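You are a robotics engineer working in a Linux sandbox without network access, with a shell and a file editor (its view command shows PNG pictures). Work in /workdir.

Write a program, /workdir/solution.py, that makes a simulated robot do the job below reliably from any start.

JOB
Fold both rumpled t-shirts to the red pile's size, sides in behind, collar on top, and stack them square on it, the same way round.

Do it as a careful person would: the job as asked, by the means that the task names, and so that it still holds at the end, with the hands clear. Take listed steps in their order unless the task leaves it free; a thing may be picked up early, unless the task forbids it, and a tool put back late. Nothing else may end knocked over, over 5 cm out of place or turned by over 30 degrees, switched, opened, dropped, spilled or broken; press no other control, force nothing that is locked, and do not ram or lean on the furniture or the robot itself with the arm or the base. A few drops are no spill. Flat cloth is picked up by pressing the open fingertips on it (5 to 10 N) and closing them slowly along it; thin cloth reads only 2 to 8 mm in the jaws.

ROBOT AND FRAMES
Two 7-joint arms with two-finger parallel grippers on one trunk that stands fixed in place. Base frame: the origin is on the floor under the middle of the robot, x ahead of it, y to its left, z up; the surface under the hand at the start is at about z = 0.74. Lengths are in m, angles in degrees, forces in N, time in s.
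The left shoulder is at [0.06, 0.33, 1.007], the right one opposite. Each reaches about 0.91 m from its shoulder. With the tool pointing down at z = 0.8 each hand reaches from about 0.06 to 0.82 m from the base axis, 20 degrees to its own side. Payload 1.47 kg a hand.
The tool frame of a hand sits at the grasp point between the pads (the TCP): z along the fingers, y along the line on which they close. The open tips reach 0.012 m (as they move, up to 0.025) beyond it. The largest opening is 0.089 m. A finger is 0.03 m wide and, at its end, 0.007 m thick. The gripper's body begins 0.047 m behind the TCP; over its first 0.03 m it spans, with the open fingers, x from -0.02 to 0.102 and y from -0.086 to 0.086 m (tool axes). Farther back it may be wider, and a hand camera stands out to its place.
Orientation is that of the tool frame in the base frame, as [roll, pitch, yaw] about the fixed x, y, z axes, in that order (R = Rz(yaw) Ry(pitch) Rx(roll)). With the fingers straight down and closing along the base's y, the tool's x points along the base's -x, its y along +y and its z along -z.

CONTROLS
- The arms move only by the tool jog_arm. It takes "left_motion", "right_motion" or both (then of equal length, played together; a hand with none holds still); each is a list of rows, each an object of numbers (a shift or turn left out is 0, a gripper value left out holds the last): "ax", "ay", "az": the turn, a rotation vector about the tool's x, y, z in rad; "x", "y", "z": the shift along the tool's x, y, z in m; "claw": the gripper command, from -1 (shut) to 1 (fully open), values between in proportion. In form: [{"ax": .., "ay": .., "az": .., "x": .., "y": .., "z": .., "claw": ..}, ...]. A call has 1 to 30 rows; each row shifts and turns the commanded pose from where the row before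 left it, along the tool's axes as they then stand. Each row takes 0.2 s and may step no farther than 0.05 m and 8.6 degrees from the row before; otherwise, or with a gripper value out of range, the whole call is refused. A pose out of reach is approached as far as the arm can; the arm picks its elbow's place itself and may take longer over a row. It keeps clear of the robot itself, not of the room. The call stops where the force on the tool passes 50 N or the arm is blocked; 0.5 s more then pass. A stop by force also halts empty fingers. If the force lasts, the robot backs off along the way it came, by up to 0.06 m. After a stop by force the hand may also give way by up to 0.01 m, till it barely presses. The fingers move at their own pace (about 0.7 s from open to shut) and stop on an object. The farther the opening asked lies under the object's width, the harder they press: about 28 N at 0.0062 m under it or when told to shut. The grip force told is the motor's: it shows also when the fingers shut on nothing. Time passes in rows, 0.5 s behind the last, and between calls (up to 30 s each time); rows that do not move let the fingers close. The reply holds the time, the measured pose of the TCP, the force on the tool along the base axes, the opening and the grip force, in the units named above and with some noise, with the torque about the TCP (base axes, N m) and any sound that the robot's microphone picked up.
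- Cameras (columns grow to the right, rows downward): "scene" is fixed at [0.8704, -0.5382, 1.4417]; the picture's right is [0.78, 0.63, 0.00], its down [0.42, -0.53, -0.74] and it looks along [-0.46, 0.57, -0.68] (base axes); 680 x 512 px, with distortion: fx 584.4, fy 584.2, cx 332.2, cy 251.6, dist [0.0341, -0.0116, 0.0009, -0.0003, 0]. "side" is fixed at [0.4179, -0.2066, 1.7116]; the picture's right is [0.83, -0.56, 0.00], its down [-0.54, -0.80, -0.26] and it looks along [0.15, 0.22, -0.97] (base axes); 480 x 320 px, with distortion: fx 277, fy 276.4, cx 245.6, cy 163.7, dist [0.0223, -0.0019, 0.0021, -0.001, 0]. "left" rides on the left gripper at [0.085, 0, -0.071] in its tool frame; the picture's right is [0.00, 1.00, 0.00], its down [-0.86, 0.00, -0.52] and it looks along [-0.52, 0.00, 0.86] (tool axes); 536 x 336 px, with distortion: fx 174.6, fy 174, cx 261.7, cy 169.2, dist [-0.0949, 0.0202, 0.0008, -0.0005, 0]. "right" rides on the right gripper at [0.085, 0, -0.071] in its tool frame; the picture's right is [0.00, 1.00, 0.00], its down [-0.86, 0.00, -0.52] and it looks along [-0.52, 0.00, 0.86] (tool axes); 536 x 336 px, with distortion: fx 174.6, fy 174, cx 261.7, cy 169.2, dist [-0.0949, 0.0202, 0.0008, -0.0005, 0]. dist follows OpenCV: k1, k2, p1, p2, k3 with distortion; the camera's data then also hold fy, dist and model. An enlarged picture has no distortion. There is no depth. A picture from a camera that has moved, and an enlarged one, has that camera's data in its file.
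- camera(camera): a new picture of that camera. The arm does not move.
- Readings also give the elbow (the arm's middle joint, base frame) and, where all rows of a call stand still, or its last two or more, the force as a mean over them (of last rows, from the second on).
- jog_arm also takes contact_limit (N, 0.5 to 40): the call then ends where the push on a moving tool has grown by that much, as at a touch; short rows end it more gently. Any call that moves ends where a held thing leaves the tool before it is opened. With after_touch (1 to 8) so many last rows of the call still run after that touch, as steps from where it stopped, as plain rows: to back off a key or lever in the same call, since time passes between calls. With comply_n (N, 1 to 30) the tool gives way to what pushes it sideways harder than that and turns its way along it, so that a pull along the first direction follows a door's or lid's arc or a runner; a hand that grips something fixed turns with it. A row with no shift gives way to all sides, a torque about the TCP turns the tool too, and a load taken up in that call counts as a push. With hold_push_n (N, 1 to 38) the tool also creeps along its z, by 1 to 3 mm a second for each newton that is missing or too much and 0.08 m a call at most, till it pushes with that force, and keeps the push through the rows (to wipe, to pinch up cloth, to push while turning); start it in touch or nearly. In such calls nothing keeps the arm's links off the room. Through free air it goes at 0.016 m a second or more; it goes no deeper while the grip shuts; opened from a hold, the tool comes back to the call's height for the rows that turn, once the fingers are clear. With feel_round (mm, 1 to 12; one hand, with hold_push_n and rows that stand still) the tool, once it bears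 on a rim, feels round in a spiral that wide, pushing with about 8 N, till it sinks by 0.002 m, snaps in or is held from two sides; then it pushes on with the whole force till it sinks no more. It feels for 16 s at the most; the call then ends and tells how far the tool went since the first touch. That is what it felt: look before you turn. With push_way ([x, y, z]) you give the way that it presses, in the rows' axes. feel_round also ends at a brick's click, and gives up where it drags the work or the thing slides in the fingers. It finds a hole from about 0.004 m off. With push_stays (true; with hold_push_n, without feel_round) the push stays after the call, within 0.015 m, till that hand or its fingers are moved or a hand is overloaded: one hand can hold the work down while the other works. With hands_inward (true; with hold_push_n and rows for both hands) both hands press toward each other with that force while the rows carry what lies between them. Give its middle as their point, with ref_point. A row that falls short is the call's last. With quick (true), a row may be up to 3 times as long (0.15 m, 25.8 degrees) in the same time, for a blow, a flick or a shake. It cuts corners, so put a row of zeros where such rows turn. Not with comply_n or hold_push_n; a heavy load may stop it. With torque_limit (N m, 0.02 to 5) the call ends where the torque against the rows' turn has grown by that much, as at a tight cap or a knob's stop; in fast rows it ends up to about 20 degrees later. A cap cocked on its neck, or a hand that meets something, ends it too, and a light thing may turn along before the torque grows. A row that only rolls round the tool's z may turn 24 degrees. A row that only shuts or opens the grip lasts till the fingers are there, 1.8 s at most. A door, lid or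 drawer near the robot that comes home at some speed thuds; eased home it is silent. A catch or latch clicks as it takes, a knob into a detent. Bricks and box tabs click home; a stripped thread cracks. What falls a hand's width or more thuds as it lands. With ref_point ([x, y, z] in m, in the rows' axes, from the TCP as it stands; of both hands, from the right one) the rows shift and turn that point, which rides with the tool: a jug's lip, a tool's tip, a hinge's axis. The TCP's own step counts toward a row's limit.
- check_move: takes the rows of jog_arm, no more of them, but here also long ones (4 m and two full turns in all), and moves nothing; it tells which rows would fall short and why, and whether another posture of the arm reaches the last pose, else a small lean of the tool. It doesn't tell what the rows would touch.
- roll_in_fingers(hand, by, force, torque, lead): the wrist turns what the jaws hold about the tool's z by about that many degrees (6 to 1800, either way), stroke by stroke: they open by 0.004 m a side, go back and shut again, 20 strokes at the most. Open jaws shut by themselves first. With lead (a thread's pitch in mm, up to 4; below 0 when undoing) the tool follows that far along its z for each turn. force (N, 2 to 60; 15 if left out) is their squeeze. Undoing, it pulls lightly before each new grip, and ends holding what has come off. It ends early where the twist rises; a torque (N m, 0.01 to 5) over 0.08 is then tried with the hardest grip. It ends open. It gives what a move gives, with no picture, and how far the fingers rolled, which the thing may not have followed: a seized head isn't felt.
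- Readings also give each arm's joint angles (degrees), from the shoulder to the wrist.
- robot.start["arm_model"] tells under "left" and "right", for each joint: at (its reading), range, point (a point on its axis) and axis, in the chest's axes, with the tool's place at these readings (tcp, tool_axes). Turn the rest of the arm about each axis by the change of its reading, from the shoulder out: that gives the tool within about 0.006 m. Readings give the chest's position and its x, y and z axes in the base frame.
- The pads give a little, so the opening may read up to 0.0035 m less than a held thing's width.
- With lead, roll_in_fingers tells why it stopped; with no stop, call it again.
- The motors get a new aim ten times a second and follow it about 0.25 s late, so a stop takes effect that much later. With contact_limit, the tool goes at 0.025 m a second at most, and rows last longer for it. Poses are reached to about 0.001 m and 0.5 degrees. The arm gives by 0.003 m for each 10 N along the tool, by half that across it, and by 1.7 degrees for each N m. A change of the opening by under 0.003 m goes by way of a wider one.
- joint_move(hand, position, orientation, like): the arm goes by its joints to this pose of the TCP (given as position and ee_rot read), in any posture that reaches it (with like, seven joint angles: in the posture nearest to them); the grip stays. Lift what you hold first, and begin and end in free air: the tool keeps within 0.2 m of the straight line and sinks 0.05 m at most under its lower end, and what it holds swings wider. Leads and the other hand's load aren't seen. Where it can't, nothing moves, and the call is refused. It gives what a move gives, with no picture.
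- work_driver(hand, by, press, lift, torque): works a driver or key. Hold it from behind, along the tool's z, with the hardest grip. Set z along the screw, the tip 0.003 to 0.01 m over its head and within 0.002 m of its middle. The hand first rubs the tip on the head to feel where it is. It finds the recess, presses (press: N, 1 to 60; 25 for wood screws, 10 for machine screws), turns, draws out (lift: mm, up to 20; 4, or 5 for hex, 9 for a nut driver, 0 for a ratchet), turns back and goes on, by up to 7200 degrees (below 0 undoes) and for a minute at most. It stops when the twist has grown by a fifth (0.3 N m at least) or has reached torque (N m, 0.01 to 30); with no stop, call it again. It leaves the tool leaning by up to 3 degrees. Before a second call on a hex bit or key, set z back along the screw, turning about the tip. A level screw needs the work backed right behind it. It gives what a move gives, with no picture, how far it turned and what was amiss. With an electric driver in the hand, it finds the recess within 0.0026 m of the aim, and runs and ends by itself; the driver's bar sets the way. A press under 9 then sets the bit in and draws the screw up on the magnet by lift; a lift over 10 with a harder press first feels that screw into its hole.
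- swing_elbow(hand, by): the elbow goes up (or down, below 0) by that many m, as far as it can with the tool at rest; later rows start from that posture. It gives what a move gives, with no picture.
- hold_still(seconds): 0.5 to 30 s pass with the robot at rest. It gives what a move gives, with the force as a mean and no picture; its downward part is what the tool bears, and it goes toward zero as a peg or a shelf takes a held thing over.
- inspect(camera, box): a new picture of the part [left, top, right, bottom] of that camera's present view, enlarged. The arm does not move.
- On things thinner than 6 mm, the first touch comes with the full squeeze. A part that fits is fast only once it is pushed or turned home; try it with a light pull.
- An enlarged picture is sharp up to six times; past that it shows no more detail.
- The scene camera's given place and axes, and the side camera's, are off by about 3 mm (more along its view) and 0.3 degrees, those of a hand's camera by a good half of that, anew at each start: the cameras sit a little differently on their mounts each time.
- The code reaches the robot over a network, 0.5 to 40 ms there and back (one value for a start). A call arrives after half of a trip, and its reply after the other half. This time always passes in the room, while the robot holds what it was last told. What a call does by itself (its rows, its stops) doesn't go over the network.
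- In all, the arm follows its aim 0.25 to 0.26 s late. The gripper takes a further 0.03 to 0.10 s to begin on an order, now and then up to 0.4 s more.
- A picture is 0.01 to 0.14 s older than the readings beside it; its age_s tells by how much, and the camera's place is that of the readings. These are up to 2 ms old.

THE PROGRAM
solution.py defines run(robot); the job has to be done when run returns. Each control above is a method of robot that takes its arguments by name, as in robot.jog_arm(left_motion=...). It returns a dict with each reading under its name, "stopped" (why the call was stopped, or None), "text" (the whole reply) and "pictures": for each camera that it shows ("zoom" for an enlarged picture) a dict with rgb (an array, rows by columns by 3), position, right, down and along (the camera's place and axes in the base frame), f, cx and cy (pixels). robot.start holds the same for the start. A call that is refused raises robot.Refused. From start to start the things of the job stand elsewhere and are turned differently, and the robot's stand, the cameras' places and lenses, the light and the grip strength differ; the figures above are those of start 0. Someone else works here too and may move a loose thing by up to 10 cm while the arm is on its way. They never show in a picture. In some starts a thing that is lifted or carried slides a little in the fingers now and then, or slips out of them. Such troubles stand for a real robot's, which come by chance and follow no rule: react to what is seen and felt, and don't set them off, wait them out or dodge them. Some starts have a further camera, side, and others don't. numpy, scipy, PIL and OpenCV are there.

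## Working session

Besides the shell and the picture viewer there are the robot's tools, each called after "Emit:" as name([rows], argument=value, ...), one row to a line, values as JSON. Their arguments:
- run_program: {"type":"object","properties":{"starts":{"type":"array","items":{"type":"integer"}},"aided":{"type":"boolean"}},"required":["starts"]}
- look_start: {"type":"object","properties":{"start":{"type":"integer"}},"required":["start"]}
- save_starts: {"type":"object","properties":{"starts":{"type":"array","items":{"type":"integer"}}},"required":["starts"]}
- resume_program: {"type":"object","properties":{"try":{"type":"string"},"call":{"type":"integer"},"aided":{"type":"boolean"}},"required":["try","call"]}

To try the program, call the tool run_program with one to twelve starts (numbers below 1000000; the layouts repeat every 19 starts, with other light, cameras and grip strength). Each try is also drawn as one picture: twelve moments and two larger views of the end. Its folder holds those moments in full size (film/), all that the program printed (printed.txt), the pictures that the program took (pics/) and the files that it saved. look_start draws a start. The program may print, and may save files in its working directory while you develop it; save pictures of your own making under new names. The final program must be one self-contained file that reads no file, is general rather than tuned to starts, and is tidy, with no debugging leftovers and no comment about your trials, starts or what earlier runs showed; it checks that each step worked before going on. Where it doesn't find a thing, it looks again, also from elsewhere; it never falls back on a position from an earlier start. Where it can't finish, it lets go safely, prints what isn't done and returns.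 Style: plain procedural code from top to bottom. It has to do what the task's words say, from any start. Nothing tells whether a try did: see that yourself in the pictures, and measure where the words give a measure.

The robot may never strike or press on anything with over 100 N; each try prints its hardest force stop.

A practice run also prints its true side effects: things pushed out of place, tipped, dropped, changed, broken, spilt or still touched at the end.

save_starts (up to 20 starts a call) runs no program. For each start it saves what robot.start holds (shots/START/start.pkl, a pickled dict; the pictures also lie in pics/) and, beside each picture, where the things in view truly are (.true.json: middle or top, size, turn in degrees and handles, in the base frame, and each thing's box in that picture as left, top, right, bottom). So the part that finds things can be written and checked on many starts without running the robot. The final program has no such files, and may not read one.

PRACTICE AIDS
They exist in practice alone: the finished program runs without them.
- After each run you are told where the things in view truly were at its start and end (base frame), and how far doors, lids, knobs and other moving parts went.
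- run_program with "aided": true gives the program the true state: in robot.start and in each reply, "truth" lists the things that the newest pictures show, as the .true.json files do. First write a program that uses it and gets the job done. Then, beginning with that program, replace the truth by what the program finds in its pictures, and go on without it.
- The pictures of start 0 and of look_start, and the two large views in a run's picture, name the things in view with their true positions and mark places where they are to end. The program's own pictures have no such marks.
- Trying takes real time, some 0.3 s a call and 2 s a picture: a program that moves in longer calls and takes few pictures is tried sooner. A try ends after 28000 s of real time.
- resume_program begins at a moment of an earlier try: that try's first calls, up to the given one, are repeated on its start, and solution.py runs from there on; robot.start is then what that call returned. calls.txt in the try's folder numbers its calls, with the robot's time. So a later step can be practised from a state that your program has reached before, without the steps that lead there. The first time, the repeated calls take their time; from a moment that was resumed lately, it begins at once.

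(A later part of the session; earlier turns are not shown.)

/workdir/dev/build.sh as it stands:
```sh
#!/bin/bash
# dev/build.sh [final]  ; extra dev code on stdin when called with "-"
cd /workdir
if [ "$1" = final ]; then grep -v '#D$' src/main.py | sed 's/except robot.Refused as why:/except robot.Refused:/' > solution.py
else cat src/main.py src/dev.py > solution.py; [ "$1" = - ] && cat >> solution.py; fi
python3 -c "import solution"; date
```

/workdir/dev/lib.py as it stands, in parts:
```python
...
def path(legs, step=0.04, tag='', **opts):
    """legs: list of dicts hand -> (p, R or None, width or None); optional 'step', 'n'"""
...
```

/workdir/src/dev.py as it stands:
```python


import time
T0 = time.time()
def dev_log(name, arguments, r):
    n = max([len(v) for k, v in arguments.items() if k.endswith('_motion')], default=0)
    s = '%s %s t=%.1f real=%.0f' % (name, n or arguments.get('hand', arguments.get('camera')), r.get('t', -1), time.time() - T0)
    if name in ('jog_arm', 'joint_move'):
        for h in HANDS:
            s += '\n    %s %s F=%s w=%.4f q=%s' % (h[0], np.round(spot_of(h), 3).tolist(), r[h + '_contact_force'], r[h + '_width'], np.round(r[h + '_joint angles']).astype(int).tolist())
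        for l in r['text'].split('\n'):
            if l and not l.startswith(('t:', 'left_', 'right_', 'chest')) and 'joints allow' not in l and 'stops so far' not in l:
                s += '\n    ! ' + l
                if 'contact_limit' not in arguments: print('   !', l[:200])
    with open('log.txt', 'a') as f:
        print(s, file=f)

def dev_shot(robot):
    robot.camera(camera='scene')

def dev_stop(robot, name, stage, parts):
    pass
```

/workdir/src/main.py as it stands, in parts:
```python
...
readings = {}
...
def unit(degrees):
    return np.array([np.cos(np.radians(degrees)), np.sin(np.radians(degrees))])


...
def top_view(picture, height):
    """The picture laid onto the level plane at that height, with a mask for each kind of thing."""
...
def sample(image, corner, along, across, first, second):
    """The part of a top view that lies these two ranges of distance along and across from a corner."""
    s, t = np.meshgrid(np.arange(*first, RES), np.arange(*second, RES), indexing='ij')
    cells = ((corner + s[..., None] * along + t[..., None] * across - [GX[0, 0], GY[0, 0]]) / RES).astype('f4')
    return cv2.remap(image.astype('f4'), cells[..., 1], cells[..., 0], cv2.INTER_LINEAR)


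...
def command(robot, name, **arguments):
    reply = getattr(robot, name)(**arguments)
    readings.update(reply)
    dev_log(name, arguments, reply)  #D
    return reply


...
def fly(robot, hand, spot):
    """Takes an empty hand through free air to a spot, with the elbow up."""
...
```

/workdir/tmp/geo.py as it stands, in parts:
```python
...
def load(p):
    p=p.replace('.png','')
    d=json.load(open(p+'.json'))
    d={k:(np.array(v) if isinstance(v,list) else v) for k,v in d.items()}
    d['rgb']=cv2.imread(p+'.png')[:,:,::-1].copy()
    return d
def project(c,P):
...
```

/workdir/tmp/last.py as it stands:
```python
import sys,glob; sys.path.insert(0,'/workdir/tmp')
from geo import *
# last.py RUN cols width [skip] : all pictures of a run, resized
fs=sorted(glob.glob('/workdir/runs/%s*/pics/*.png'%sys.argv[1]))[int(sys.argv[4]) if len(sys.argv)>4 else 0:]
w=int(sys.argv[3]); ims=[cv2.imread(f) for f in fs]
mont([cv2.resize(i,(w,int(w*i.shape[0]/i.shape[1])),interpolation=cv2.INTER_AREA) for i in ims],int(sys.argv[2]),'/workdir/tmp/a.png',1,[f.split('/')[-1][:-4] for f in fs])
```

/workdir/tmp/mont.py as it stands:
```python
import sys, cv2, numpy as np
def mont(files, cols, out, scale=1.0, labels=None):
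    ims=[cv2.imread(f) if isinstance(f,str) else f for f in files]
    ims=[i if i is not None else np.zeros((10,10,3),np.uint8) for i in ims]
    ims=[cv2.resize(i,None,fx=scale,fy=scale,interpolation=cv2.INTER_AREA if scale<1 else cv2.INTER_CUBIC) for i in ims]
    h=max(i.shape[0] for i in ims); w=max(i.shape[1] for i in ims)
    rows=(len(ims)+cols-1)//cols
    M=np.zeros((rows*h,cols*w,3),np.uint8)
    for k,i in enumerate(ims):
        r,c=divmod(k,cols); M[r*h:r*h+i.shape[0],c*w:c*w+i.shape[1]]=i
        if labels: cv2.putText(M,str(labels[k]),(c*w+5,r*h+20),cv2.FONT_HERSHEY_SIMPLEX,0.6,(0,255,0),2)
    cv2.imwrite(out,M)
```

Emit:
run_program(starts=[4])

```text
start 4: the program crashed; ended at 11 s after 6 calls; force stops 0; side effects: none; picture: runs/023_start4/film.png
truly, at the start (base frame, m): yellow t-shirt middle [0.532, 0.259, 0.753]; cream t-shirt middle [0.557, -0.258, 0.751]; sample basket middle [0.547, 0.279, 0.765], turned -85.0 degrees
truly, at the end (base frame, m): yellow t-shirt middle [0.532, 0.259, 0.753]; cream t-shirt middle [0.557, -0.258, 0.751]; sample basket middle [0.547, 0.279, 0.765], turned -85.0 degrees; folded red t-shirt middle [0.516, -0.575, 0.771], turned -89.0 degrees; folded red t-shirt middle [0.515, -0.583, 0.75], turned -91.0 degrees
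Traceback (most recent call last):
  File "solution.py", line 762, in run
    out.append([r['right_position'], r['right_ee_rot']])
                ~^^^^^^^^^^^^^^^^^^
KeyError: 'right_position'
```

```bash
cd /workdir && python3 tmp/last.py 023 3 600 4; cat runs/023*/poses.json
```

```text
cat: 'runs/023*/poses.json': No such file or directory
```

View /workdir/tmp/a.png

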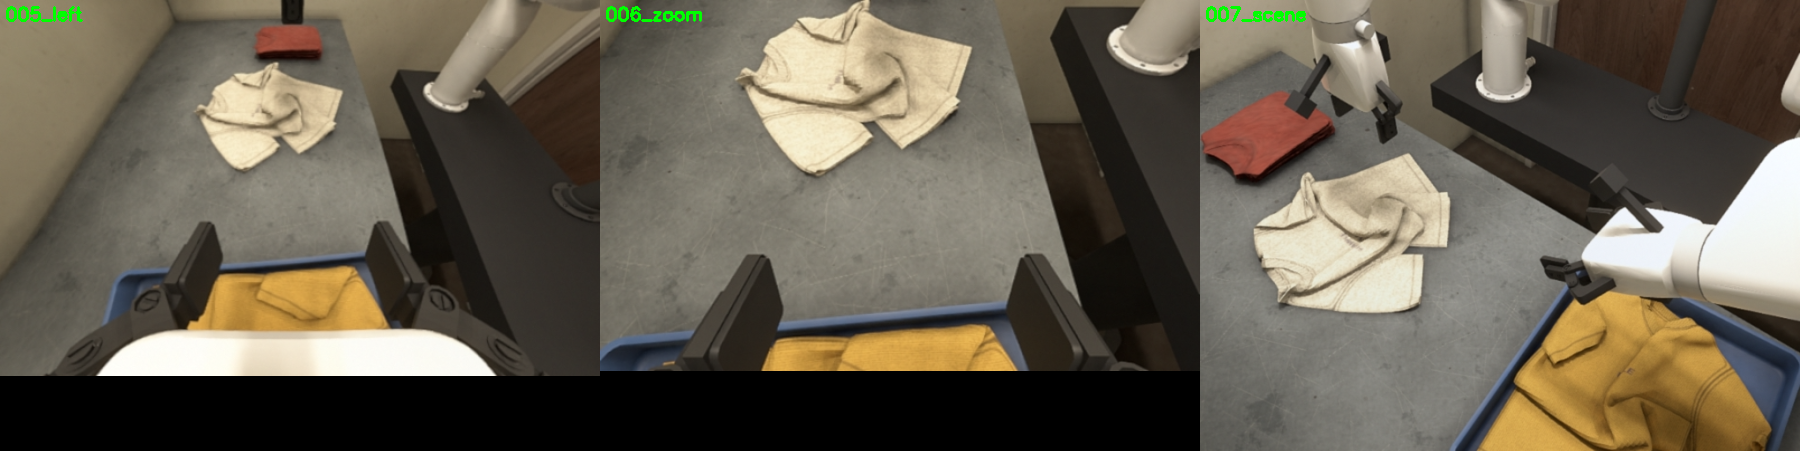

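```bash
cd /workdir && cat > dev/e_geo.py <<'E'

def run(robot):
    import json
    readings.update(robot.start)
    fly(robot, 'left', [0.35, 0.35, 0.3, 0, 0, 0])
    c = robot.start['pictures']['scene']
    out = []
    P = np.array([0.5, -0.25, 0.92])
    a = P + [0, 0, 0.1] - np.array(c['position']); a /= np.linalg.norm(a)
    z = np.array([0, 0, -1.0]); z -= (z @ a) * a; z /= np.linalg.norm(z)
    for R in (np.c_[np.cross(a, z), a, z], np.c_[a, np.cross(z, a), z]):
        try:
            command(robot, 'joint_move', hand='right', position=P.tolist(), orientation=Rotation.from_matrix(R).as_euler('xyz', degrees=True).tolist())
        except robot.Refused as e:
            print(e); continue
        r = command(robot, 'camera', camera='scene')
        out.append([readings['right_position'], readings['right_ee_rot']])
    json.dump(out, open('poses.json', 'w'))
E
dev/build.sh - < dev/e_geo.py
```

```text
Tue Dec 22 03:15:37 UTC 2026
```

Emit:
run_program(starts=[4])

```text
start 4: the program ran to its end; ended at 10 s after 5 calls; force stops 0; side effects: none; picture: runs/024_start4/film.png
truly, at the start (base frame, m): yellow t-shirt middle [0.532, 0.259, 0.753]; cream t-shirt middle [0.557, -0.258, 0.751]; sample basket middle [0.547, 0.279, 0.765], turned -85.0 degrees
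truly, at the end (base frame, m): yellow t-shirt middle [0.532, 0.259, 0.753]; cream t-shirt middle [0.557, -0.258, 0.751]; folded red t-shirt middle [0.516, -0.575, 0.771], turned -89.0 degrees; folded red t-shirt middle [0.515, -0.583, 0.75], turned -91.0 degrees; sample basket middle [0.547, 0.279, 0.765], turned -85.0 degrees
```

```bash
cd /workdir && python3 - <<'E'
import sys,glob; sys.path.insert(0,'tmp')
from geo import *
from scipy.spatial.transform import Rotation as Rot
r=glob.glob('runs/024*')[0]
P=json.load(open(r+'/poses.json')); fs=sorted(glob.glob(r+'/pics/*scene.png'))[1:]
ims=[]
for (p,e),f,ax in zip(P,fs,(0,1)):
    c=load(f); R=Rot.from_euler('xyz',e,degrees=True).as_matrix()
    res=0.0005; zs=np.arange(-0.33,0.05,res); xs=np.arange(-0.16,0.16,res)
    Z,X=np.meshgrid(zs,xs,indexing='ij')
    u,v=project(c,np.array(p)+Z[...,None]*R[:,2]+X[...,None]*R[:,ax])
    im=cv2.remap(c['rgb'][:,:,::-1].copy(),u.astype('f4'),v.astype('f4'),cv2.INTER_CUBIC)
    im=(255*(im/255.)**0.6).astype('u1')
    for z in np.arange(-0.3,0.05,0.05): k=int((z+0.33)/res); cv2.line(im,(0,k),(640,k),(255,255,0),1); cv2.putText(im,'%.2f'%z,(0,k),0,0.45,(0,0,255),1)
    for x in np.arange(-0.15,0.16,0.05): k=int((x+0.16)/res); cv2.line(im,(k,0),(k,760),(255,255,0),1); cv2.putText(im,'%.2f'%x,(k,750),0,0.45,(0,0,255),1)
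    ims.append(im)
cv2.imwrite('tmp/a.png',np.hstack(ims))
E
```

```text
(no output)
```

View /workdir/tmp/a.png

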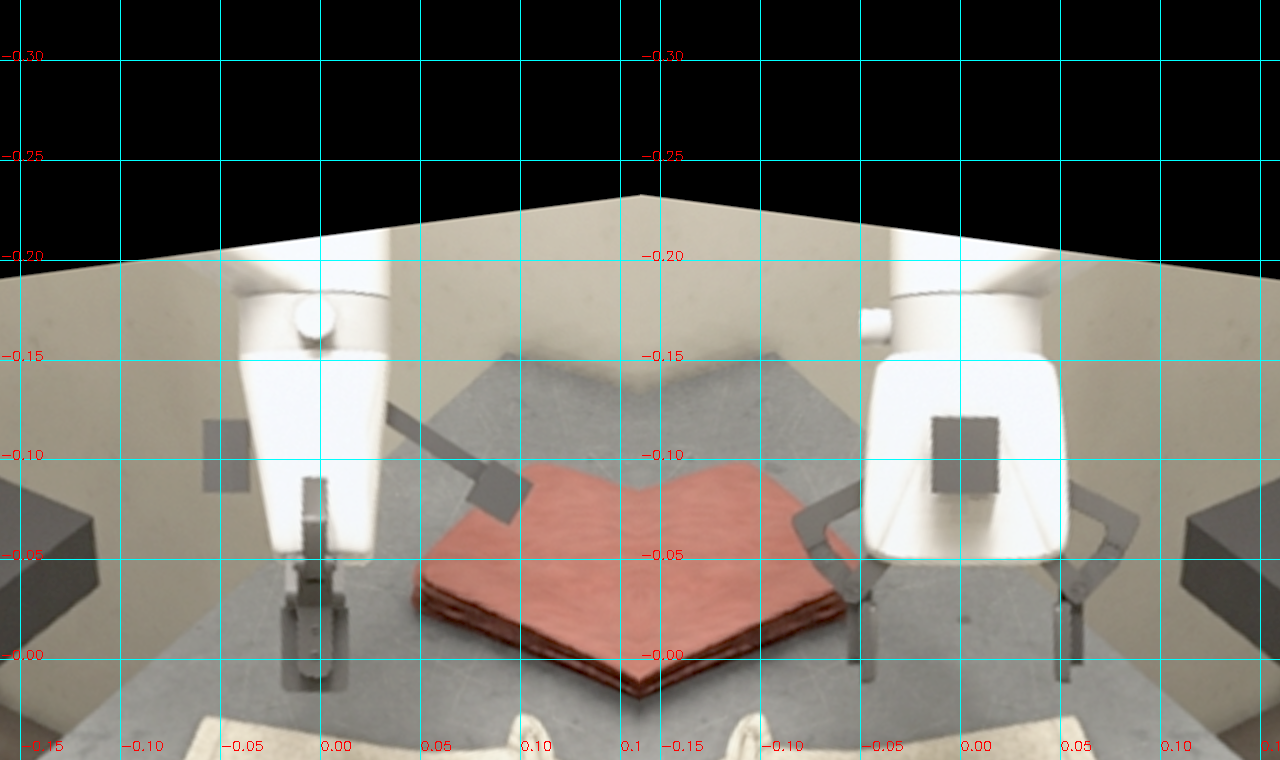

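```bash
cd /workdir && for r in 36 37 31 76 20; do echo == $r; grep -v "stops so far" runs/015_start$r/printed.txt | cut -c1-260 | head -42; done
```

```text
== 36
   area: edge 0.193 hem 0.030 basket 0.060
  hang cream [ 0.258 -0.39 ] [ 0.548 -0.38 ] False
   refused left [  0.26  -0.39   0.13 -27.95  10.6   -5.63] it found no way there; nothing moved
   ! left hand out of reach, approached as far as the arm can: row 19 (row 19: the arm would meet the other arm; short by 0.019 m and 1.0 degrees)
Spreading the cream shirt: the left hand fell short.
  hang cream [ 0.257 -0.39 ] [ 0.548 -0.38 ] False
   refused left [  0.26  -0.39   0.13 -18.08  13.31  -4.35] it found no way there; nothing moved
   ! left hand out of reach, approached as far as the arm can: row 18 (row 18: the arm would meet the other arm; short by 0.018 m and 1.0 degrees)
Spreading the cream shirt: the left hand fell short.
  hang cream [ 0.258 -0.39 ] [ 0.548 -0.381] False
   refused left [  0.26  -0.39   0.13 -33.25   8.36  -5.48] it found no way there; nothing moved
   ! left hand out of reach, approached as far as the arm can: row 19 (row 19: the arm would meet the other arm; short by 0.018 m and 0.0 degrees)
Spreading the cream shirt: the left hand fell short.
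  hang cream [ 0.257 -0.39 ] [ 0.548 -0.379] False
   refused left [  0.26  -0.39   0.13 -32.81   8.4   -5.42] it found no way there; nothing moved
   ! left hand out of reach, approached as far as the arm can: row 19 (row 19: the arm would meet the other arm; short by 0.02 m and 0.0 degrees)
   drift left [ 0.257 -0.39 ] [ 0.    -0.003] match 0.94
   drift right [ 0.548 -0.379] [-0.0045 -0.018 ] match 0.91
   span 0.379 0.003 0.0036
   laid: turn -0.7 length 0.463 width 0.253 near 0.413 hem 0.076 tips [[0.073, 0.0], [0.182, 0.012]] cuff [0.363 0.145] print 0.0205 0.0052 neat False
  hang cream [0.592 0.048] [ 0.627 -0.341] False
   drift right [ 0.627 -0.341] [-0.003  -0.0045] match 0.94
   span 0.402 0.0037 0.0039
   laid: turn -0.0 length 0.451 width 0.252 near 0.411 hem 0.033 tips [[0.036, 0.002], [0.142, 0.0]] cuff [0.324 0.113] print 0.0000 0.0000 neat True
   drift right [ 0.727 -0.295] [ 0.0015 -0.003 ] match 0.97
   size cream [0.178 0.447] fill 0.93
   drift right [ 0.572 -0.4  ] [-0.0015 -0.0015] match 0.90
   ! stopped in row 17 (left hand): the force on the tool passed its limit at 50 N (the readings are from after the stop); the commanded pose is now the measured one
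Folding the cream shirt in half: stopped in row 17 (left hand): the force on the tool passed its limit at 50 N (the readings are from after the stop); the commanded pose is now the measured one.
   refused left [  0.5    0.28   0.29 -45.     0.     0.  ] it found no way there; nothing moved
   ! left hand out of reach, approached as far as the arm can: row 4 (row 4: the arm would meet the other arm; short by 0.016 m and 4.0 degrees)
   ! left hand out of reach, approached as far as the arm can: row 1 (row 1: the arm would meet the other arm; short by 0.008 m and 0.0 degrees)
Not done: folding and stacking the cream and the yellow shirt (the left hand fell short).
== 37
   area: edge 0.190 hem -0.038 basket -0.008
  hang cream [ 0.333 -0.353] [ 0.625 -0.364] False
   drift left [ 0.333 -0.353] [ 0.0075 -0.0045] match 0.93
   drift right [ 0.625 -0.364] [-0.0105 -0.027 ] match 0.89
Spreading the cream shirt: the thing has moved.
  hang cream [ 0.356 -0.216] [ 0.584 -0.427] False
   drift left [ 0.356 -0.216] [ 0.009 -0.003] match 0.87
   drift right [ 0.584 -0.427] [0.    0.015] match 0.88
   span 0.365 0.0044 0.0047
   laid: turn 2.8 length 0.473 width 0.259 near 0.386 hem -0.016 tips [[0.0, 0.016], [0.116, 0.0]] cuff [0.366 0.148] print 0.0000 0.0000 neat False
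  hang cream [ 0.555 -0.016] [ 0.56  -0.425] False
   drift right [ 0.56  -0.425] [ 0.0015 -0.0015] match 0.95
   span 0.402 0.0034 0.003
   laid: turn 0.3 length 0.467 width 0.219 near 0.418 hem -0.027 tips [[0.016, 0.003], [0.137, 0.007]] cuff [0.236 0.048] print 0.0000 0.0000 neat True
   drift right [ 0.649 -0.432] [0. 0.] match 0.94
   size cream [0.22  0.464] fill 0.74
Folding the cream shirt in half: the left hand does not reach to [ 0.44 -0.48].
   size cream [0.221 0.461] fill 0.74
Folding the cream shirt in half: the left hand does not reach to [ 0.44 -0.48].
   size cream [0.221 0.461] fill 0.74
Folding the cream shirt in half: the left hand does not reach to [ 0.44 -0.48].
   size cream [0.221 0.461] fill 0.73
Folding the cream shirt in half: the left hand does not reach to [ 0.44 -0.48].
   size cream [0.221 0.462] fill 0.74
Not done: folding and stacking the cream and the yellow shirt (it would not fold in half).
== 31
   area: edge 0.345 hem 0.053 basket 0.168
  hang cream [ 0.406 -0.262] [ 0.692 -0.317] False
   drift left [ 0.406 -0.262] [ 0.003  -0.0015] match 0.97
   drift right [ 0.692 -0.317] [-0.0105 -0.018 ] match 0.92
   span 0.377 0.0035 0.0035
   laid: turn -0.0 length 0.448 width 0.265 near 0.412 hem 0.072 tips [[0.072, 0.0], [0.179, 0.004]] cuff [0.369 0.13 ] print 0.0196 0.0045 neat False
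  hang cream [0.614 0.055] [ 0.628 -0.332] False
   drift right [ 0.628 -0.332] [ 0.     -0.0015] match 0.98
   span 0.404 0.0035 0.0041
   laid: turn -0.0 length 0.454 width 0.255 near 0.408 hem 0.051 tips [[0.032, 0.006], [0.137, 0.0]] cuff [0.326 0.108] print 0.0000 0.0000 neat True
   drift right [ 0.726 -0.285] [0.003 0.   ] match 0.95
   size cream [0.181 0.448] fill 0.90
   drift right [ 0.567 -0.382] [-0.0015  0.0045] match 0.88
   size cream [0.189 0.222] fill 0.89
   pile [ 0.565 -0.522] 0.0 expected [ 0.566 -0.522]
   drift right [ 0.606 -0.624] [ 0.    -0.003] match 0.97
   pile [ 0.498 -0.319] -4.0 expected [ 0.49 -0.33]
   drift right [ 0.559 -0.154] [-0.012   0.0015] match 0.82
   refused right [  0.47  -0.17   0.22  86.    -1.4  -19.95] it found no way there; nothing moved
   drift right [ 0.463 -0.215] [0. 0.] match 0.66
Sliding the pile: the thing has moved.
   refused left [  0.5    0.28   0.29 -45.     0.     0.  ] it found no way there; nothing moved
   ! stopped in row 3 (left hand): the force on the tool passed its limit at 58 N (the readings are from after the stop) (hand on the other arm); the commanded pose is now the measured one
Not done: folding and stacking the cream and the yellow shirt (stopped in row 3 (left hand): the force on the tool passed its limit at 58 N (the readings are from after the stop) (hand on the other arm); the commanded pose is now the measured one).
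== 76
   area: edge 0.396 hem 0.012 basket 0.042
  hang cream [ 0.463 -0.327] [ 0.755 -0.347] False
   drift left [ 0.463 -0.327] [-0.0015  0.    ] match 0.96
   drift right [ 0.755 -0.347] [-0.0105 -0.0165] match 0.93
   span 0.383 0.0033 0.0034
   laid: turn 0.0 length 0.453 width 0.267 near 0.440 hem 0.030 tips [[0.072, 0.0], [0.182, 0.005]] cuff [0.371 0.134] print 0.0267 0.0084 neat False
  hang cream [0.632 0.012] [ 0.66  -0.377] False
   drift right [ 0.66  -0.377] [-0.003  0.003] match 0.97
Spreading the cream shirt: the left hand missed the cloth.
   laid: turn -0.0 length 0.454 width 0.254 near 0.450 hem 0.033 tips [[0.082, 0.0], [0.194, 0.008]] cuff [0.351 0.124] print 0.0282 0.0088 neat False
   drift right [ 0.793 -0.288] [-0.0045  0.003 ] match 0.97
   size cream [0.198 0.455] fill 0.88
   drift right [ 0.618 -0.396] [-0.0045  0.    ] match 0.89
   size cream [0.215 0.22 ] fill 0.87
   pile [ 0.616 -0.571] 0.0 expected [ 0.617 -0.572]
   drift right [ 0.665 -0.675] [-0.0015  0.    ] match 0.98
   pile [ 0.534 -0.345] -10.0 expected [ 0.516 -0.356]
   drift right [ 0.666 -0.292] [0.009 0.   ] match 0.75
   pile [ 0.529 -0.346] -11.0 expected [ 0.516 -0.356]
   drift right [ 0.596 -0.182] [-0.03    0.0075] match 0.76
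   refused right [  0.49  -0.19   0.22  79.    -3.82 -19.63] it found no way there; nothing moved
   drift right [ 0.485 -0.232] [-0.003   0.0045] match 0.48
Sliding the pile: the thing has moved.
   refused left [  0.5    0.28   0.29 -45.     0.     0.  ] it found no way there; nothing moved
   ! stopped in row 4 (left hand): the force on the tool passed its limit at 67 N (the readings are from after the stop) (hand on the other arm); the commanded pose is now the measured one
Not done: folding and stacking the cream and the yellow shirt (stopped in row 4 (left hand): the force on the tool passed its limit at 67 N (the readings are from after the stop) (hand on the other arm); the commanded pose is now the measured one).
== 20
   area: edge 0.247 hem 0.053 basket 0.219
  hang cream [ 0.333 -0.278] [ 0.622 -0.261] False
   drift left [ 0.333 -0.278] [ 0.0015 -0.003 ] match 0.94
   drift right [ 0.622 -0.261] [-0.0045 -0.0195] match 0.90
   span 0.380 0.0037 0.0033
   laid: turn -0.7 length 0.452 width 0.266 near 0.412 hem 0.082 tips [[0.074, 0.0], [0.182, 0.006]] cuff [0.369 0.13 ] print 0.0216 0.0049 neat False
  hang cream [0.608 0.055] [ 0.627 -0.333] False
   drift right [ 0.627 -0.333] [-0.0015 -0.003 ] match 0.97
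   span 0.405 0.0061 0.004
   laid: turn -0.3 length 0.448 width 0.246 near 0.407 hem 0.053 tips [[0.036, 0.001], [0.144, 0.0]] cuff [0.327 0.11 ] print 0.0000 0.0000 neat True
   drift right [ 0.726 -0.278] [ 0.    -0.003] match 0.96
   size cream [0.182 0.441] fill 0.94
   drift right [ 0.566 -0.382] [-0.003 -0.024] match 0.78
Folding the cream shirt in half: the right hand missed the cloth.
   size cream [0.181 0.44 ] fill 0.93
   drift right [ 0.555 -0.399] [ 0.    -0.003] match 0.83
   size cream [0.22 0.22] fill 0.84
   pile [ 0.457 -0.529] -2.2 expected [ 0.468 -0.525]
   drift right [ 0.438 -0.631] [-0.0015 -0.0015] match 0.98
   pile [ 0.48  -0.345] 0.8 expected [ 0.49  -0.348]
   drift right [ 0.56  -0.173] [ 0.0015 -0.0015] match 0.89
   stacked cream [-0.105 -0.094] [0.119 0.118] middle [0.006 0.01 ]
   drift right [ 0.493 -0.242] [ 0.003  -0.0015] match 0.84
   pile [ 0.45  -0.522] -9.2 expected [ 0.457 -0.529]
   area: edge 0.247 hem 0.075 basket 0.217
  hang yellow [0.617 0.293] [0.306 0.279] True
   drift right [0.306 0.279] [0.0015 0.    ] match 0.95
   drift left [0.617 0.293] [ 0.003  -0.0045] match 0.89
   span 0.397 0.0052 0.0035
   laid: turn -0.0 length 0.451 width 0.258 near 0.413 hem 0.073 tips [[0.027, 0.009], [0.131, 0.0]] cuff [0.33  0.093] print 0.0000 0.0000 neat True
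   drift right [ 0.736 -0.275] [ 0.    -0.003] match 0.96
   size yellow [0.171 0.448] fill 0.92
   drift right [ 0.572 -0.363] [-0.0015 -0.003 ] match 0.80
   size yellow [0.191 0.215] fill 0.90
   pile [ 0.45  -0.522] -9.2 expected [ 0.45  -0.522]
   drift right [ 0.431 -0.623] [-0.003  0.   ] match 0.98
   pile [ 0.466 -0.311] 0.8 expected [ 0.49  -0.314]
   drift right [ 0.348 -0.301] [0.0015 0.    ] match 0.97
   pile [ 0.498 -0.307] 3.8 expected [ 0.49  -0.314]
   drift right [ 0.558 -0.139] [-0.003  0.   ] match 0.82
   ! stopped in row 1 (left hand): the force on the tool passed its limit at 50 N (the readings are from after the stop); the commanded pose is now the measured one
   refused right [  0.52  -0.16   0.22  93.84   1.34 -19.96] it found no way there; nothing moved
```

```bash
cd /workdir && python3 - <<'E'
import re
def show(r,a,b):
    t=open(f'runs/015_start{r}/log.txt').read()
    ent=re.split(r'\n(?=\S)',t)
    print('=====',r)
    for i,x in list(enumerate(ent))[a:b]:
        if x.startswith(('camera','inspect')): continue
        print(i,'\n'.join(l[:200] for l in x.split('\n') if 'stops so far' not in l))
show('36',20,24); show('36',52,66)
show('31',86,95); show('76',99,107)
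E
```

```text
===== 36
20 joint_move right t=22.2 real=37
    l [0.5, 0.279, 0.29, -45.1, 0.071, 0.071] F=[-0.4, 1.2, -0.3] w=0.0890 q=[12, -7, -5, 110, -1, 77, -38]
    r [0.379, -0.672, 0.29, 0.0, 0.2, 0.0] F=[0.0, 0.2, 0.7] w=0.0886 q=[-46, -2, -1, 105, 0, 77, -47]
21 jog_arm 19 t=27.4 real=42
    l [0.267, -0.373, 0.136, -28.537, 10.858, -7.247] F=[0.6, -0.7, -0.3] w=0.0890 q=[56, 59, 46, 52, -50, 74, 65]
    r [0.38, -0.67, 0.29, 0.2, 0.201, -0.199] F=[-0.1, 0.6, 0.7] w=0.0886 q=[-46, -3, -1, 106, 0, 77, -47]
    ! left hand out of reach, approached as far as the arm can: row 19 (row 19: the arm would meet the other arm; short by 0.019 m and 1.0 degrees)
22 jog_arm 1 t=28.3 real=44
    l [0.267, -0.373, 0.153, -28.549, 10.898, -7.383] F=[0.2, 0.3, -0.2] w=0.0890 q=[57, 58, 46, 50, -49, 76, 64]
    r [0.379, -0.671, 0.305, 0.1, -0.1, -0.0] F=[0.2, 0.3, 0.7] w=0.0886 q=[-45, -2, -1, 103, 0, 80, -47]
23 jog_arm 1 t=29.6 real=45
    l [0.267, -0.372, 0.15, -28.561, 10.849, -7.472] F=[0.0, 0.1, -0.6] w=0.0393 q=[56, 58, 46, 51, -49, 75, 64]
    r [0.382, -0.671, 0.305, 0.099, 0.301, -0.299] F=[-0.2, 0.3, 0.3] w=0.0397 q=[-45, -2, -1, 103, 0, 79, -47]
===== 36
52 jog_arm 6 t=83.3 real=178
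    l [0.305, -0.249, 0.098, -27.911, 0.093, -14.912] F=[0.0, -0.2, 0.8] w=0.0036 q=[22, 39, 51, 102, -34, 42, 58]
    r [0.381, -0.669, 0.29, 0.1, 0.0, -0.1] F=[0.8, -0.1, 0.4] w=0.0881 q=[-35, -3, -12, 105, -1, 77, -46]
53 joint_move right t=85.5 real=213
    l [0.305, -0.249, 0.098, -27.917, 0.045, -15.0] F=[0.5, 0.7, 0.7] w=0.0036 q=[22, 39, 51, 102, -34, 42, 58]
    r [0.547, -0.38, 0.13, 2.2, 0.008, -0.2] F=[0.3, -0.4, -0.2] w=0.0881 q=[-6, 8, 0, 119, 0, 52, -8]
55 jog_arm 6 t=87.5 real=243
    l [0.305, -0.249, 0.098, -27.917, 0.045, -15.0] F=[0.7, 0.1, -1.2] w=0.0036 q=[22, 39, 51, 102, -34, 42, 58]
    r [0.544, -0.396, 0.001, 2.2, -0.1, -0.004] F=[0.3, -0.2, 3.6] w=0.0449 q=[-7, 23, 0, 124, 0, 33, -10]
56 jog_arm 1 t=88.7 real=260
    l [0.305, -0.249, 0.098, -27.917, 0.045, -15.0] F=[0.5, 0.8, 0.7] w=0.0036 q=[22, 39, 51, 102, -34, 42, 58]
    r [0.544, -0.396, 0.002, 2.101, 0.189, 0.307] F=[-0.5, -0.4, 3.0] w=0.0040 q=[-8, 22, 0, 125, 1, 33, -11]
57 jog_arm 15 t=92.4 real=323
    l [0.702, 0.011, 0.401, -89.807, 24.631, -6.003] F=[0.7, -0.8, -1.4] w=0.0030 q=[8, 44, 55, 41, -48, 84, -49]
    r [0.701, -0.318, 0.398, -89.777, 12.901, -0.152] F=[0.2, -0.2, -0.3] w=0.0036 q=[6, 29, -8, 49, 4, 89, 89]
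58 jog_arm 19 t=96.0 real=377
    l [0.701, 0.009, 0.401, -89.769, 24.53, -6.192] F=[0.0, -1.8, -0.6] w=0.0030 q=[8, 44, 55, 41, -48, 84, -49]
    r [0.7, -0.37, 0.399, -89.678, 12.801, -0.13] F=[-0.4, 1.2, -0.1] w=0.0036 q=[1, 30, -8, 48, 5, 90, 84]
    ! stopped in row 15 (right hand): the force on the tool changed by as much as was asked; the commanded pose now lies on the row's line, as far along as the tool got
59 jog_arm 26 t=103.7 real=481
    l [0.451, 0.071, 0.201, -63.2, -0.224, -0.001] F=[0.4, -0.2, 0.5] w=0.0891 q=[-33, 1, 67, 117, 0, 63, -29]
    r [0.481, -0.361, 0.196, -63.0, -0.0, -0.0] F=[0.3, 0.6, -0.3] w=0.0885 q=[-66, -17, 58, 127, 16, 63, 46]
60 joint_move left t=105.8 real=484
    l [0.5, 0.28, 0.29, -44.9, 0.0, -0.141] F=[0.4, 0.4, -0.8] w=0.0891 q=[7, -7, -1, 110, 0, 77, -38]
    r [0.481, -0.36, 0.196, -63.0, -0.0, -0.0] F=[-0.1, 1.1, 0.6] w=0.0885 q=[-66, -17, 58, 127, 16, 63, 46]
61 joint_move right t=108.2 real=487
    l [0.5, 0.28, 0.29, -45.0, -0.071, -0.071] F=[-0.3, -0.2, -0.3] w=0.0891 q=[7, -7, -1, 110, 0, 77, -38]
    r [0.5, -0.185, 0.455, -0.088, 13.5, 0.077] F=[-0.1, 0.1, -0.6] w=0.0885 q=[21, -9, 0, 88, -5, 88, 21]
64 joint_move right t=110.6 real=492
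    l [0.5, 0.28, 0.29, -45.0, -0.0, -0.141] F=[-0.1, -0.5, 0.6] w=0.0891 q=[7, -7, -1, 110, 0, 77, -38]
    r [0.627, -0.341, 0.129, -84.6, -0.199, -0.019] F=[-1.0, -0.4, 0.0] w=0.0885 q=[15, 24, -19, 99, 9, 59, 78]
65 joint_move left t=112.1 real=495
    l [0.592, 0.047, 0.099, -84.8, -0.118, 0.19] F=[0.5, 0.5, -0.2] w=0.0891 q=[19, 32, 11, 91, -7, 58, -52]
    r [0.627, -0.341, 0.129, -85.1, -0.091, -0.108] F=[0.3, -1.0, 0.9] w=0.0885 q=[15, 24, -19, 100, 9, 58, 78]
===== 31
87 jog_arm 6 t=152.0 real=924
    l [0.4, -0.146, 0.002, -0.7, 24.098, -0.294] F=[-0.7, 0.0, 0.9] w=0.0501 q=[54, 32, 6, 111, -48, 32, 98]
    r [0.548, -0.15, 0.005, -0.599, 0.304, 0.397] F=[-1.5, 1.3, 6.3] w=0.0505 q=[1, 28, 20, 117, -15, 37, 31]
88 jog_arm 1 t=152.9 real=931
    l [0.399, -0.144, 0.0, -0.7, 24.098, -0.294] F=[-0.2, 0.3, 1.9] w=0.0501 q=[54, 32, 6, 112, -48, 32, 98]
    r [0.547, -0.15, 0.004, -0.799, 0.204, 0.297] F=[-1.6, 2.4, 10.0] w=0.0512 q=[1, 28, 20, 117, -15, 37, 31]
89 jog_arm 1 t=153.6 real=939
    l [0.399, -0.144, -0.0, -0.979, 23.698, -0.311] F=[-0.8, 2.4, 6.7] w=0.0506 q=[54, 32, 6, 112, -48, 32, 98]
    r [0.548, -0.15, 0.003, -1.0, -0.095, 0.302] F=[-1.2, 3.9, 12.8] w=0.0520 q=[1, 29, 20, 116, -15, 37, 31]
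90 jog_arm 1 t=155.0 real=957
    l [0.401, -0.145, 0.002, -0.921, 23.995, -0.48] F=[0.2, 1.5, 9.2] w=0.0068 q=[54, 32, 6, 112, -48, 32, 98]
    r [0.547, -0.155, 0.002, -1.101, 0.188, -0.604] F=[-0.2, 2.4, 12.7] w=0.0243 q=[1, 28, 19, 117, -16, 37, 32]
91 jog_arm 1 t=155.8 real=969
    l [0.4, -0.144, 0.012, -0.9, 23.897, -0.375] F=[0.2, 0.0, 0.9] w=0.0065 q=[53, 31, 6, 112, -47, 33, 97]
    r [0.544, -0.157, 0.01, -1.298, -0.316, -0.693] F=[-0.1, 0.6, 2.0] w=0.0072 q=[1, 27, 20, 118, -15, 38, 32]
92 jog_arm 1 t=157.1 real=983
    l [0.401, -0.145, 0.017, -0.9, 23.897, -0.375] F=[0.3, 0.4, -0.1] w=0.0396 q=[53, 30, 7, 112, -46, 34, 96]
    r [0.546, -0.156, 0.016, -1.3, -0.025, -1.1] F=[-0.4, 0.4, 0.7] w=0.0403 q=[1, 26, 20, 117, -15, 40, 32]
93 jog_arm 5 t=159.3 real=994
    l [0.399, -0.144, 0.179, -0.965, 24.292, -0.691] F=[0.0, 0.2, 0.5] w=0.0889 q=[50, 14, 13, 108, -32, 50, 80]
    r [0.547, -0.155, 0.179, -0.7, -0.005, -0.4] F=[-0.6, 0.2, 0.1] w=0.0892 q=[-2, 11, 23, 108, -5, 62, 24]
94 jog_arm 11 t=162.1 real=997
    l [0.386, -0.158, 0.192, -3.346, 28.783, -1.133] F=[-18.3, -9.6, 12.0] w=0.0889 q=[53, 13, 13, 108, -38, 52, 84]
    r [0.468, -0.174, 0.216, 85.211, -2.736, -21.247] F=[19.0, 8.6, -10.9] w=0.0892 q=[2, 5, 30, 109, -19, 81, -48]
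===== 76
100 jog_arm 1 t=152.6 real=828
    l [0.433, -0.163, 0.116, -5.957, 23.89, -2.304] F=[0.4, 0.6, 0.7] w=0.0888 q=[46, 24, 14, 105, -38, 43, 78]
    r [0.596, -0.182, 0.145, -5.8, -0.079, 0.209] F=[0.7, -0.6, 0.6] w=0.0889 q=[29, 20, -16, 102, 6, 59, 17]
101 jog_arm 1 t=153.8 real=828
    l [0.434, -0.164, 0.116, -5.979, 23.879, -2.406] F=[0.0, 0.0, -0.2] w=0.0399 q=[46, 24, 14, 105, -38, 42, 78]
    r [0.596, -0.181, 0.147, -5.8, -0.079, 0.209] F=[0.3, 0.3, 0.5] w=0.0396 q=[29, 20, -16, 101, 6, 60, 17]
102 jog_arm 2 t=154.8 real=830
    l [0.433, -0.165, 0.179, -5.958, 23.79, -2.293] F=[-0.1, 1.0, -0.7] w=0.0880 q=[45, 20, 16, 101, -32, 50, 73]
    r [0.596, -0.181, 0.179, -5.7, -0.179, 0.219] F=[0.6, 0.2, -0.1] w=0.0889 q=[29, 18, -16, 98, 6, 64, 17]
103 jog_arm 11 t=157.5 real=832
    l [0.425, -0.175, 0.187, -7.894, 26.417, -2.445] F=[-9.5, -9.7, 5.5] w=0.0880 q=[47, 19, 16, 101, -36, 51, 74]
    r [0.493, -0.188, 0.218, 79.687, -4.376, -20.854] F=[7.5, 9.2, -4.0] w=0.0889 q=[33, 8, -6, 104, -16, 82, -48]
105 jog_arm 1 t=158.5 real=834
    l [0.426, -0.174, 0.201, -8.309, 25.86, -2.177] F=[-9.1, -8.9, 5.3] w=0.0880 q=[47, 19, 16, 99, -34, 53, 72]
    r [0.493, -0.188, 0.232, 79.624, -4.229, -20.982] F=[9.3, 10.0, -4.7] w=0.0889 q=[33, 7, -6, 102, -16, 84, -49]
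106 jog_arm 1 t=159.8 real=835
    l [0.426, -0.175, 0.202, -7.797, 26.124, -2.358] F=[-7.2, -10.4, 4.2] w=0.0396 q=[47, 19, 16, 99, -34, 53, 73]
    r [0.492, -0.188, 0.234, 79.643, -4.128, -21.0] F=[7.9, 9.8, -4.1] w=0.0399 q=[33, 7, -5, 102, -16, 84, -49]
```

```bash
cd /workdir && ls dev src; grep -l hold_push runs/*/solution.py | sed 's/_start.*//' | sort | uniq -c; grep -h -B8 -A8 hold_push $(grep -l hold_push runs/*/solution.py | tail -1) | head -70; python3 - <<'E'
import re,glob
# all pinches: state before and after closing
for f in sorted(glob.glob('runs/015*/log.txt')):
    ent=re.split(r'\n(?=\S)',open(f).read())
    out=[]
    for a,b in zip(ent,ent[1:]):
        if b.startswith('jog_arm 1 ') and a.startswith('jog_arm'):
            for la,lb in zip(a.split('\n')[1:3],b.split('\n')[1:3]):
                g=lambda l:(eval(re.search(r'\[.*?\]',l).group()),eval(re.search(r'F=(\[.*?\])',l).group(1)),float(re.search(r'w=(\S+)',l).group(1)))
                (s0,F0,w0),(s1,F1,w1)=g(la),g(lb)
                if w0>0.028 and w1<0.028 and s0[2]<0.02: out.append('%s %.0f>%.0f w%.0f>%.1f h%.0f'%(la[4],F0[2],F1[2],w0*1e3,w1*1e3,s0[2]*1e3))
    print(f.split('/')[1],' | '.join(out))
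E
```

```text
dev:
build.sh
e_geo.py
e_half.py
e_push.py
e_push2.py
lib.py
mk.sh

src:
dev.py
main.py
see.py
      1 runs/004
    jmove('left', [0.42, 0.05, 0.98], Rl, [20, 10, 0, 90, 0, 90, 90])
    jmove('right', [*pr, 0.95], Rr, [0, 0, 0, 100, 0, 70, 100])
    go(left=([*pl, 0.85], Rl, 0.04), right=([*pr, 0.85], Rr, 0.04))
    shot('left'); shot('right')
    go(left=([*pl, 0.785],), right=([*pr, 0.785],))
    go(left=([*pl, 0.755],), step=0.005, opts=dict(contact_limit=4))
    go(right=([*pr, 0.755],), step=0.005, opts=dict(contact_limit=4))
    shot('left'); shot('right')
    path([dict(left=(None, None, (0.04, 0.0)), right=(None, None, (0.04, 0.0)), n=8), dict(n=2)], hold_push_n=7)
    shot('left'); shot('right'); shot('scene')
    go(left=([*pl, 0.85],), right=([*pr, 0.85],), step=0.02)
    shot('left'); shot('right'); shot('scene')
    go(left=([0.5, -0.07, 1.0], tool(90)), right=([0.5, -0.31, 1.0], tool(270)), step=0.03)
    shot('left'); shot('right'); shot('scene')
    go(left=([0.5, -0.07, 1.18], tool(90, (15, -15))), right=([0.5, -0.31, 1.18], tool(270)), step=0.03)
    shot('left'); shot('right'); shot('scene')
015_start20 l 4>8 w45>3.8 h1 | r 3>3 w45>3.3 h1 | l 5>7 w46>6.5 h1 | r 5>7 w46>5.9 h1 | l 5>6 w30>2.4 h2 | r 7>9 w30>2.3 h2 | l 4>5 w40>2.0 h3 | r 4>4 w40>0.2 h1 | l 5>7 w40>2.9 h5 | r 5>7 w40>2.1 h3 | l 3>3 w50>6.9 h3 | r 6>13 w50>6.9 h4 | r 4>6 w45>4.0 h6 | l 4>4 w45>5.5 h6 | l 6>7 w30>2.4 h2 | r 8>9 w30>2.3 h2 | l 5>8 w40>2.4 h5 | r 5>7 w40>11.8 h3 | l 7>1 w50>6.9 h0 | r 13>9 w51>12.3 h3
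015_start232 l 6>8 w46>3.8 h1 | r 6>6 w45>4.8 h1 | l 5>5 w46>4.3 h1 | r 5>4 w45>6.9 h1 | l 3>5 w30>2.4 h2 | r 4>3 w30>2.8 h2 | l 5>7 w40>3.0 h5 | r 5>8 w40>3.1 h3 | l 3>4 w50>6.0 h3 | r 5>12 w50>9.5 h5 | r 6>8 w46>15.4 h6 | l 3>4 w45>4.9 h6 | l 9>8 w31>2.2 h2 | r 5>6 w30>2.4 h2 | l 7>10 w40>3.2 h4 | r 10>13 w41>4.7 h3 | l 5>8 w50>7.2 h1 | r 11>15 w51>7.8 h4
015_start28 l 4>2 w46>4.1 h1 | r 6>8 w45>4.2 h1 | l 6>7 w46>5.2 h1 | r 6>8 w46>4.4 h1 | l 6>6 w30>2.5 h2 | r 7>9 w31>2.2 h2 | l 6>10 w40>2.9 h4 | r 5>7 w41>2.6 h3 | l 6>6 w50>7.0 h1 | r 8>14 w51>8.0 h4 | r 5>6 w45>14.8 h6 | l 6>7 w45>4.8 h6 | l 8>6 w31>2.6 h2 | r 8>9 w31>2.1 h2 | l 5>8 w40>3.0 h4 | r 6>7 w40>1.9 h3 | l 3>6 w50>6.3 h0 | r 11>16 w51>10.1 h4
015_start31 l 3>5 w45>18.8 h1 | r 4>3 w45>4.3 h1 | l 6>8 w45>4.4 h1 | r 5>6 w45>4.4 h1 | l 4>4 w30>2.3 h3 | r 3>3 w30>2.0 h2 | l 8>13 w41>3.2 h3 | r 10>12 w40>6.1 h2 | l 7>9 w51>6.8 h-0 | r 13>13 w52>24.3 h3
015_start32 l 4>5 w45>4.1 h3 | r 3>5 w45>3.8 h1 | l 5>10 w45>4.3 h1 | r 4>5 w45>4.2 h1 | l 7>6 w30>2.4 h2 | r 7>8 w30>2.3 h2 | l 4>8 w40>3.3 h5 | r 6>8 w40>0.9 h3 | l 4>6 w50>4.7 h0 | r 13>16 w51>8.8 h3 | r 6>7 w45>4.0 h6 | l 5>8 w45>6.2 h6 | l 6>5 w30>2.4 h2 | r 8>9 w31>1.9 h2 | l 5>8 w41>3.3 h6 | r 4>9 w39>1.9 h3 | l 4>8 w50>6.9 h0 | r 12>20 w52>8.7 h3
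015_start36 l 3>4 w45>4.3 h2 | r 4>3 w45>4.0 h1 | l 5>6 w45>6.2 h1 | r 4>7 w45>4.4 h1 | l 3>3 w30>2.4 h2 | r 5>4 w30>2.6 h2 | l 4>7 w40>2.7 h5 | r 5>6 w40>3.8 h3
015_start37 l 4>3 w45>3.1 h2 | l 8>13 w46>19.6 h6 | r 4>3 w45>4.7 h1 | l 7>8 w46>4.4 h1 | r 5>5 w45>5.4 h1 | l 7>8 w30>2.4 h2 | r 8>10 w31>2.3 h2
015_start76 l 6>8 w45>4.0 h2 | r 6>6 w45>4.1 h1 | l 7>8 w45>20.4 h1 | r 4>7 w45>18.6 h1 | l 7>9 w31>2.4 h2 | r 7>10 w30>2.0 h2 | l 4>7 w40>3.8 h5 | r 6>9 w40>2.8 h3
```

```bash
cd /workdir && cat > tmp/t5.py <<'E'
import sys,glob,re,pickle; sys.path.insert(0,'/workdir/tmp'); sys.path.insert(0,'/workdir/src')
from geo import load
import main as S, numpy as np, cv2
data=[]
for r in sorted(glob.glob('/workdir/runs/015*')):
    lines=[l for l in open(r+'/printed.txt') if l.startswith('   drift')]
    prev=open(r+'/printed.txt').read().split('\n'); kinds=[]
    last='hang'
    for l in prev:
        if l.startswith('  hang'): last='hang'
        elif l.startswith('   laid'): last='side'
        elif l.startswith('   size'): last='half'
        elif l.startswith(('   pile','   stacked')): last='pile'
        elif l.startswith('   drift'): kinds.append(last)
    fs=sorted(glob.glob(r+'/pics/*.png'))[4:]; z=None; k=0
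    for f in fs:
        if 'zoom' in f: z=f
        elif 'scene' not in f and load(f)['position'][2]<1.15:
            m=re.match(r'\s+drift (\w+) \[(.*?)\] \[(.*?)\] match (\S+)',lines[k]); p=np.array(m.group(2).split(),float); kind=kinds[k]; k+=1
            if kind=='pile' and load(f)['position'][2]<1.0: kind='carry'
            h={'hang':0.006,'side':0.006,'half':0.008,'carry':0.012,'pile':0.048}[kind]
            a,b=S.top_view(load(z),h),S.top_view(load(f),h)
            cutv=lambda v,w:{key:S.sample(v[key],p,S.unit(0),S.unit(90),(-w,w),(-w,w)) for key in ('light','warmth','seen','cream','yellow','red','rgb')}
            data.append((r[-3:].strip('t'),kind,cutv(a,0.21),cutv(b,0.21),m.group(3),m.group(4)))
pickle.dump(data,open('/workdir/tmp/hover.pkl','wb')); print(len(data))
E
python3 tmp/t5.py && python3 - <<'E'
import pickle,sys,numpy as np,cv2; sys.path.insert(0,'tmp')
from mont import mont
D=pickle.load(open('tmp/hover.pkl','rb'))
sel=[d for d in D if float(d[5])<0.84][:16]
ims=[];lab=[]
for r,k,a,b,s,m in sel:
    for v in (a,b):
        ims.append(np.clip(v['rgb'][60:220,60:220,::-1]*(0.3+0.7*v['seen'][60:220,60:220,None]),0,255).astype('u1')[::-1,::-1].copy()); lab.append(r+k+m)
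mont(ims,8,'tmp/a.png',1.4,lab)
E
```

```text
98
```

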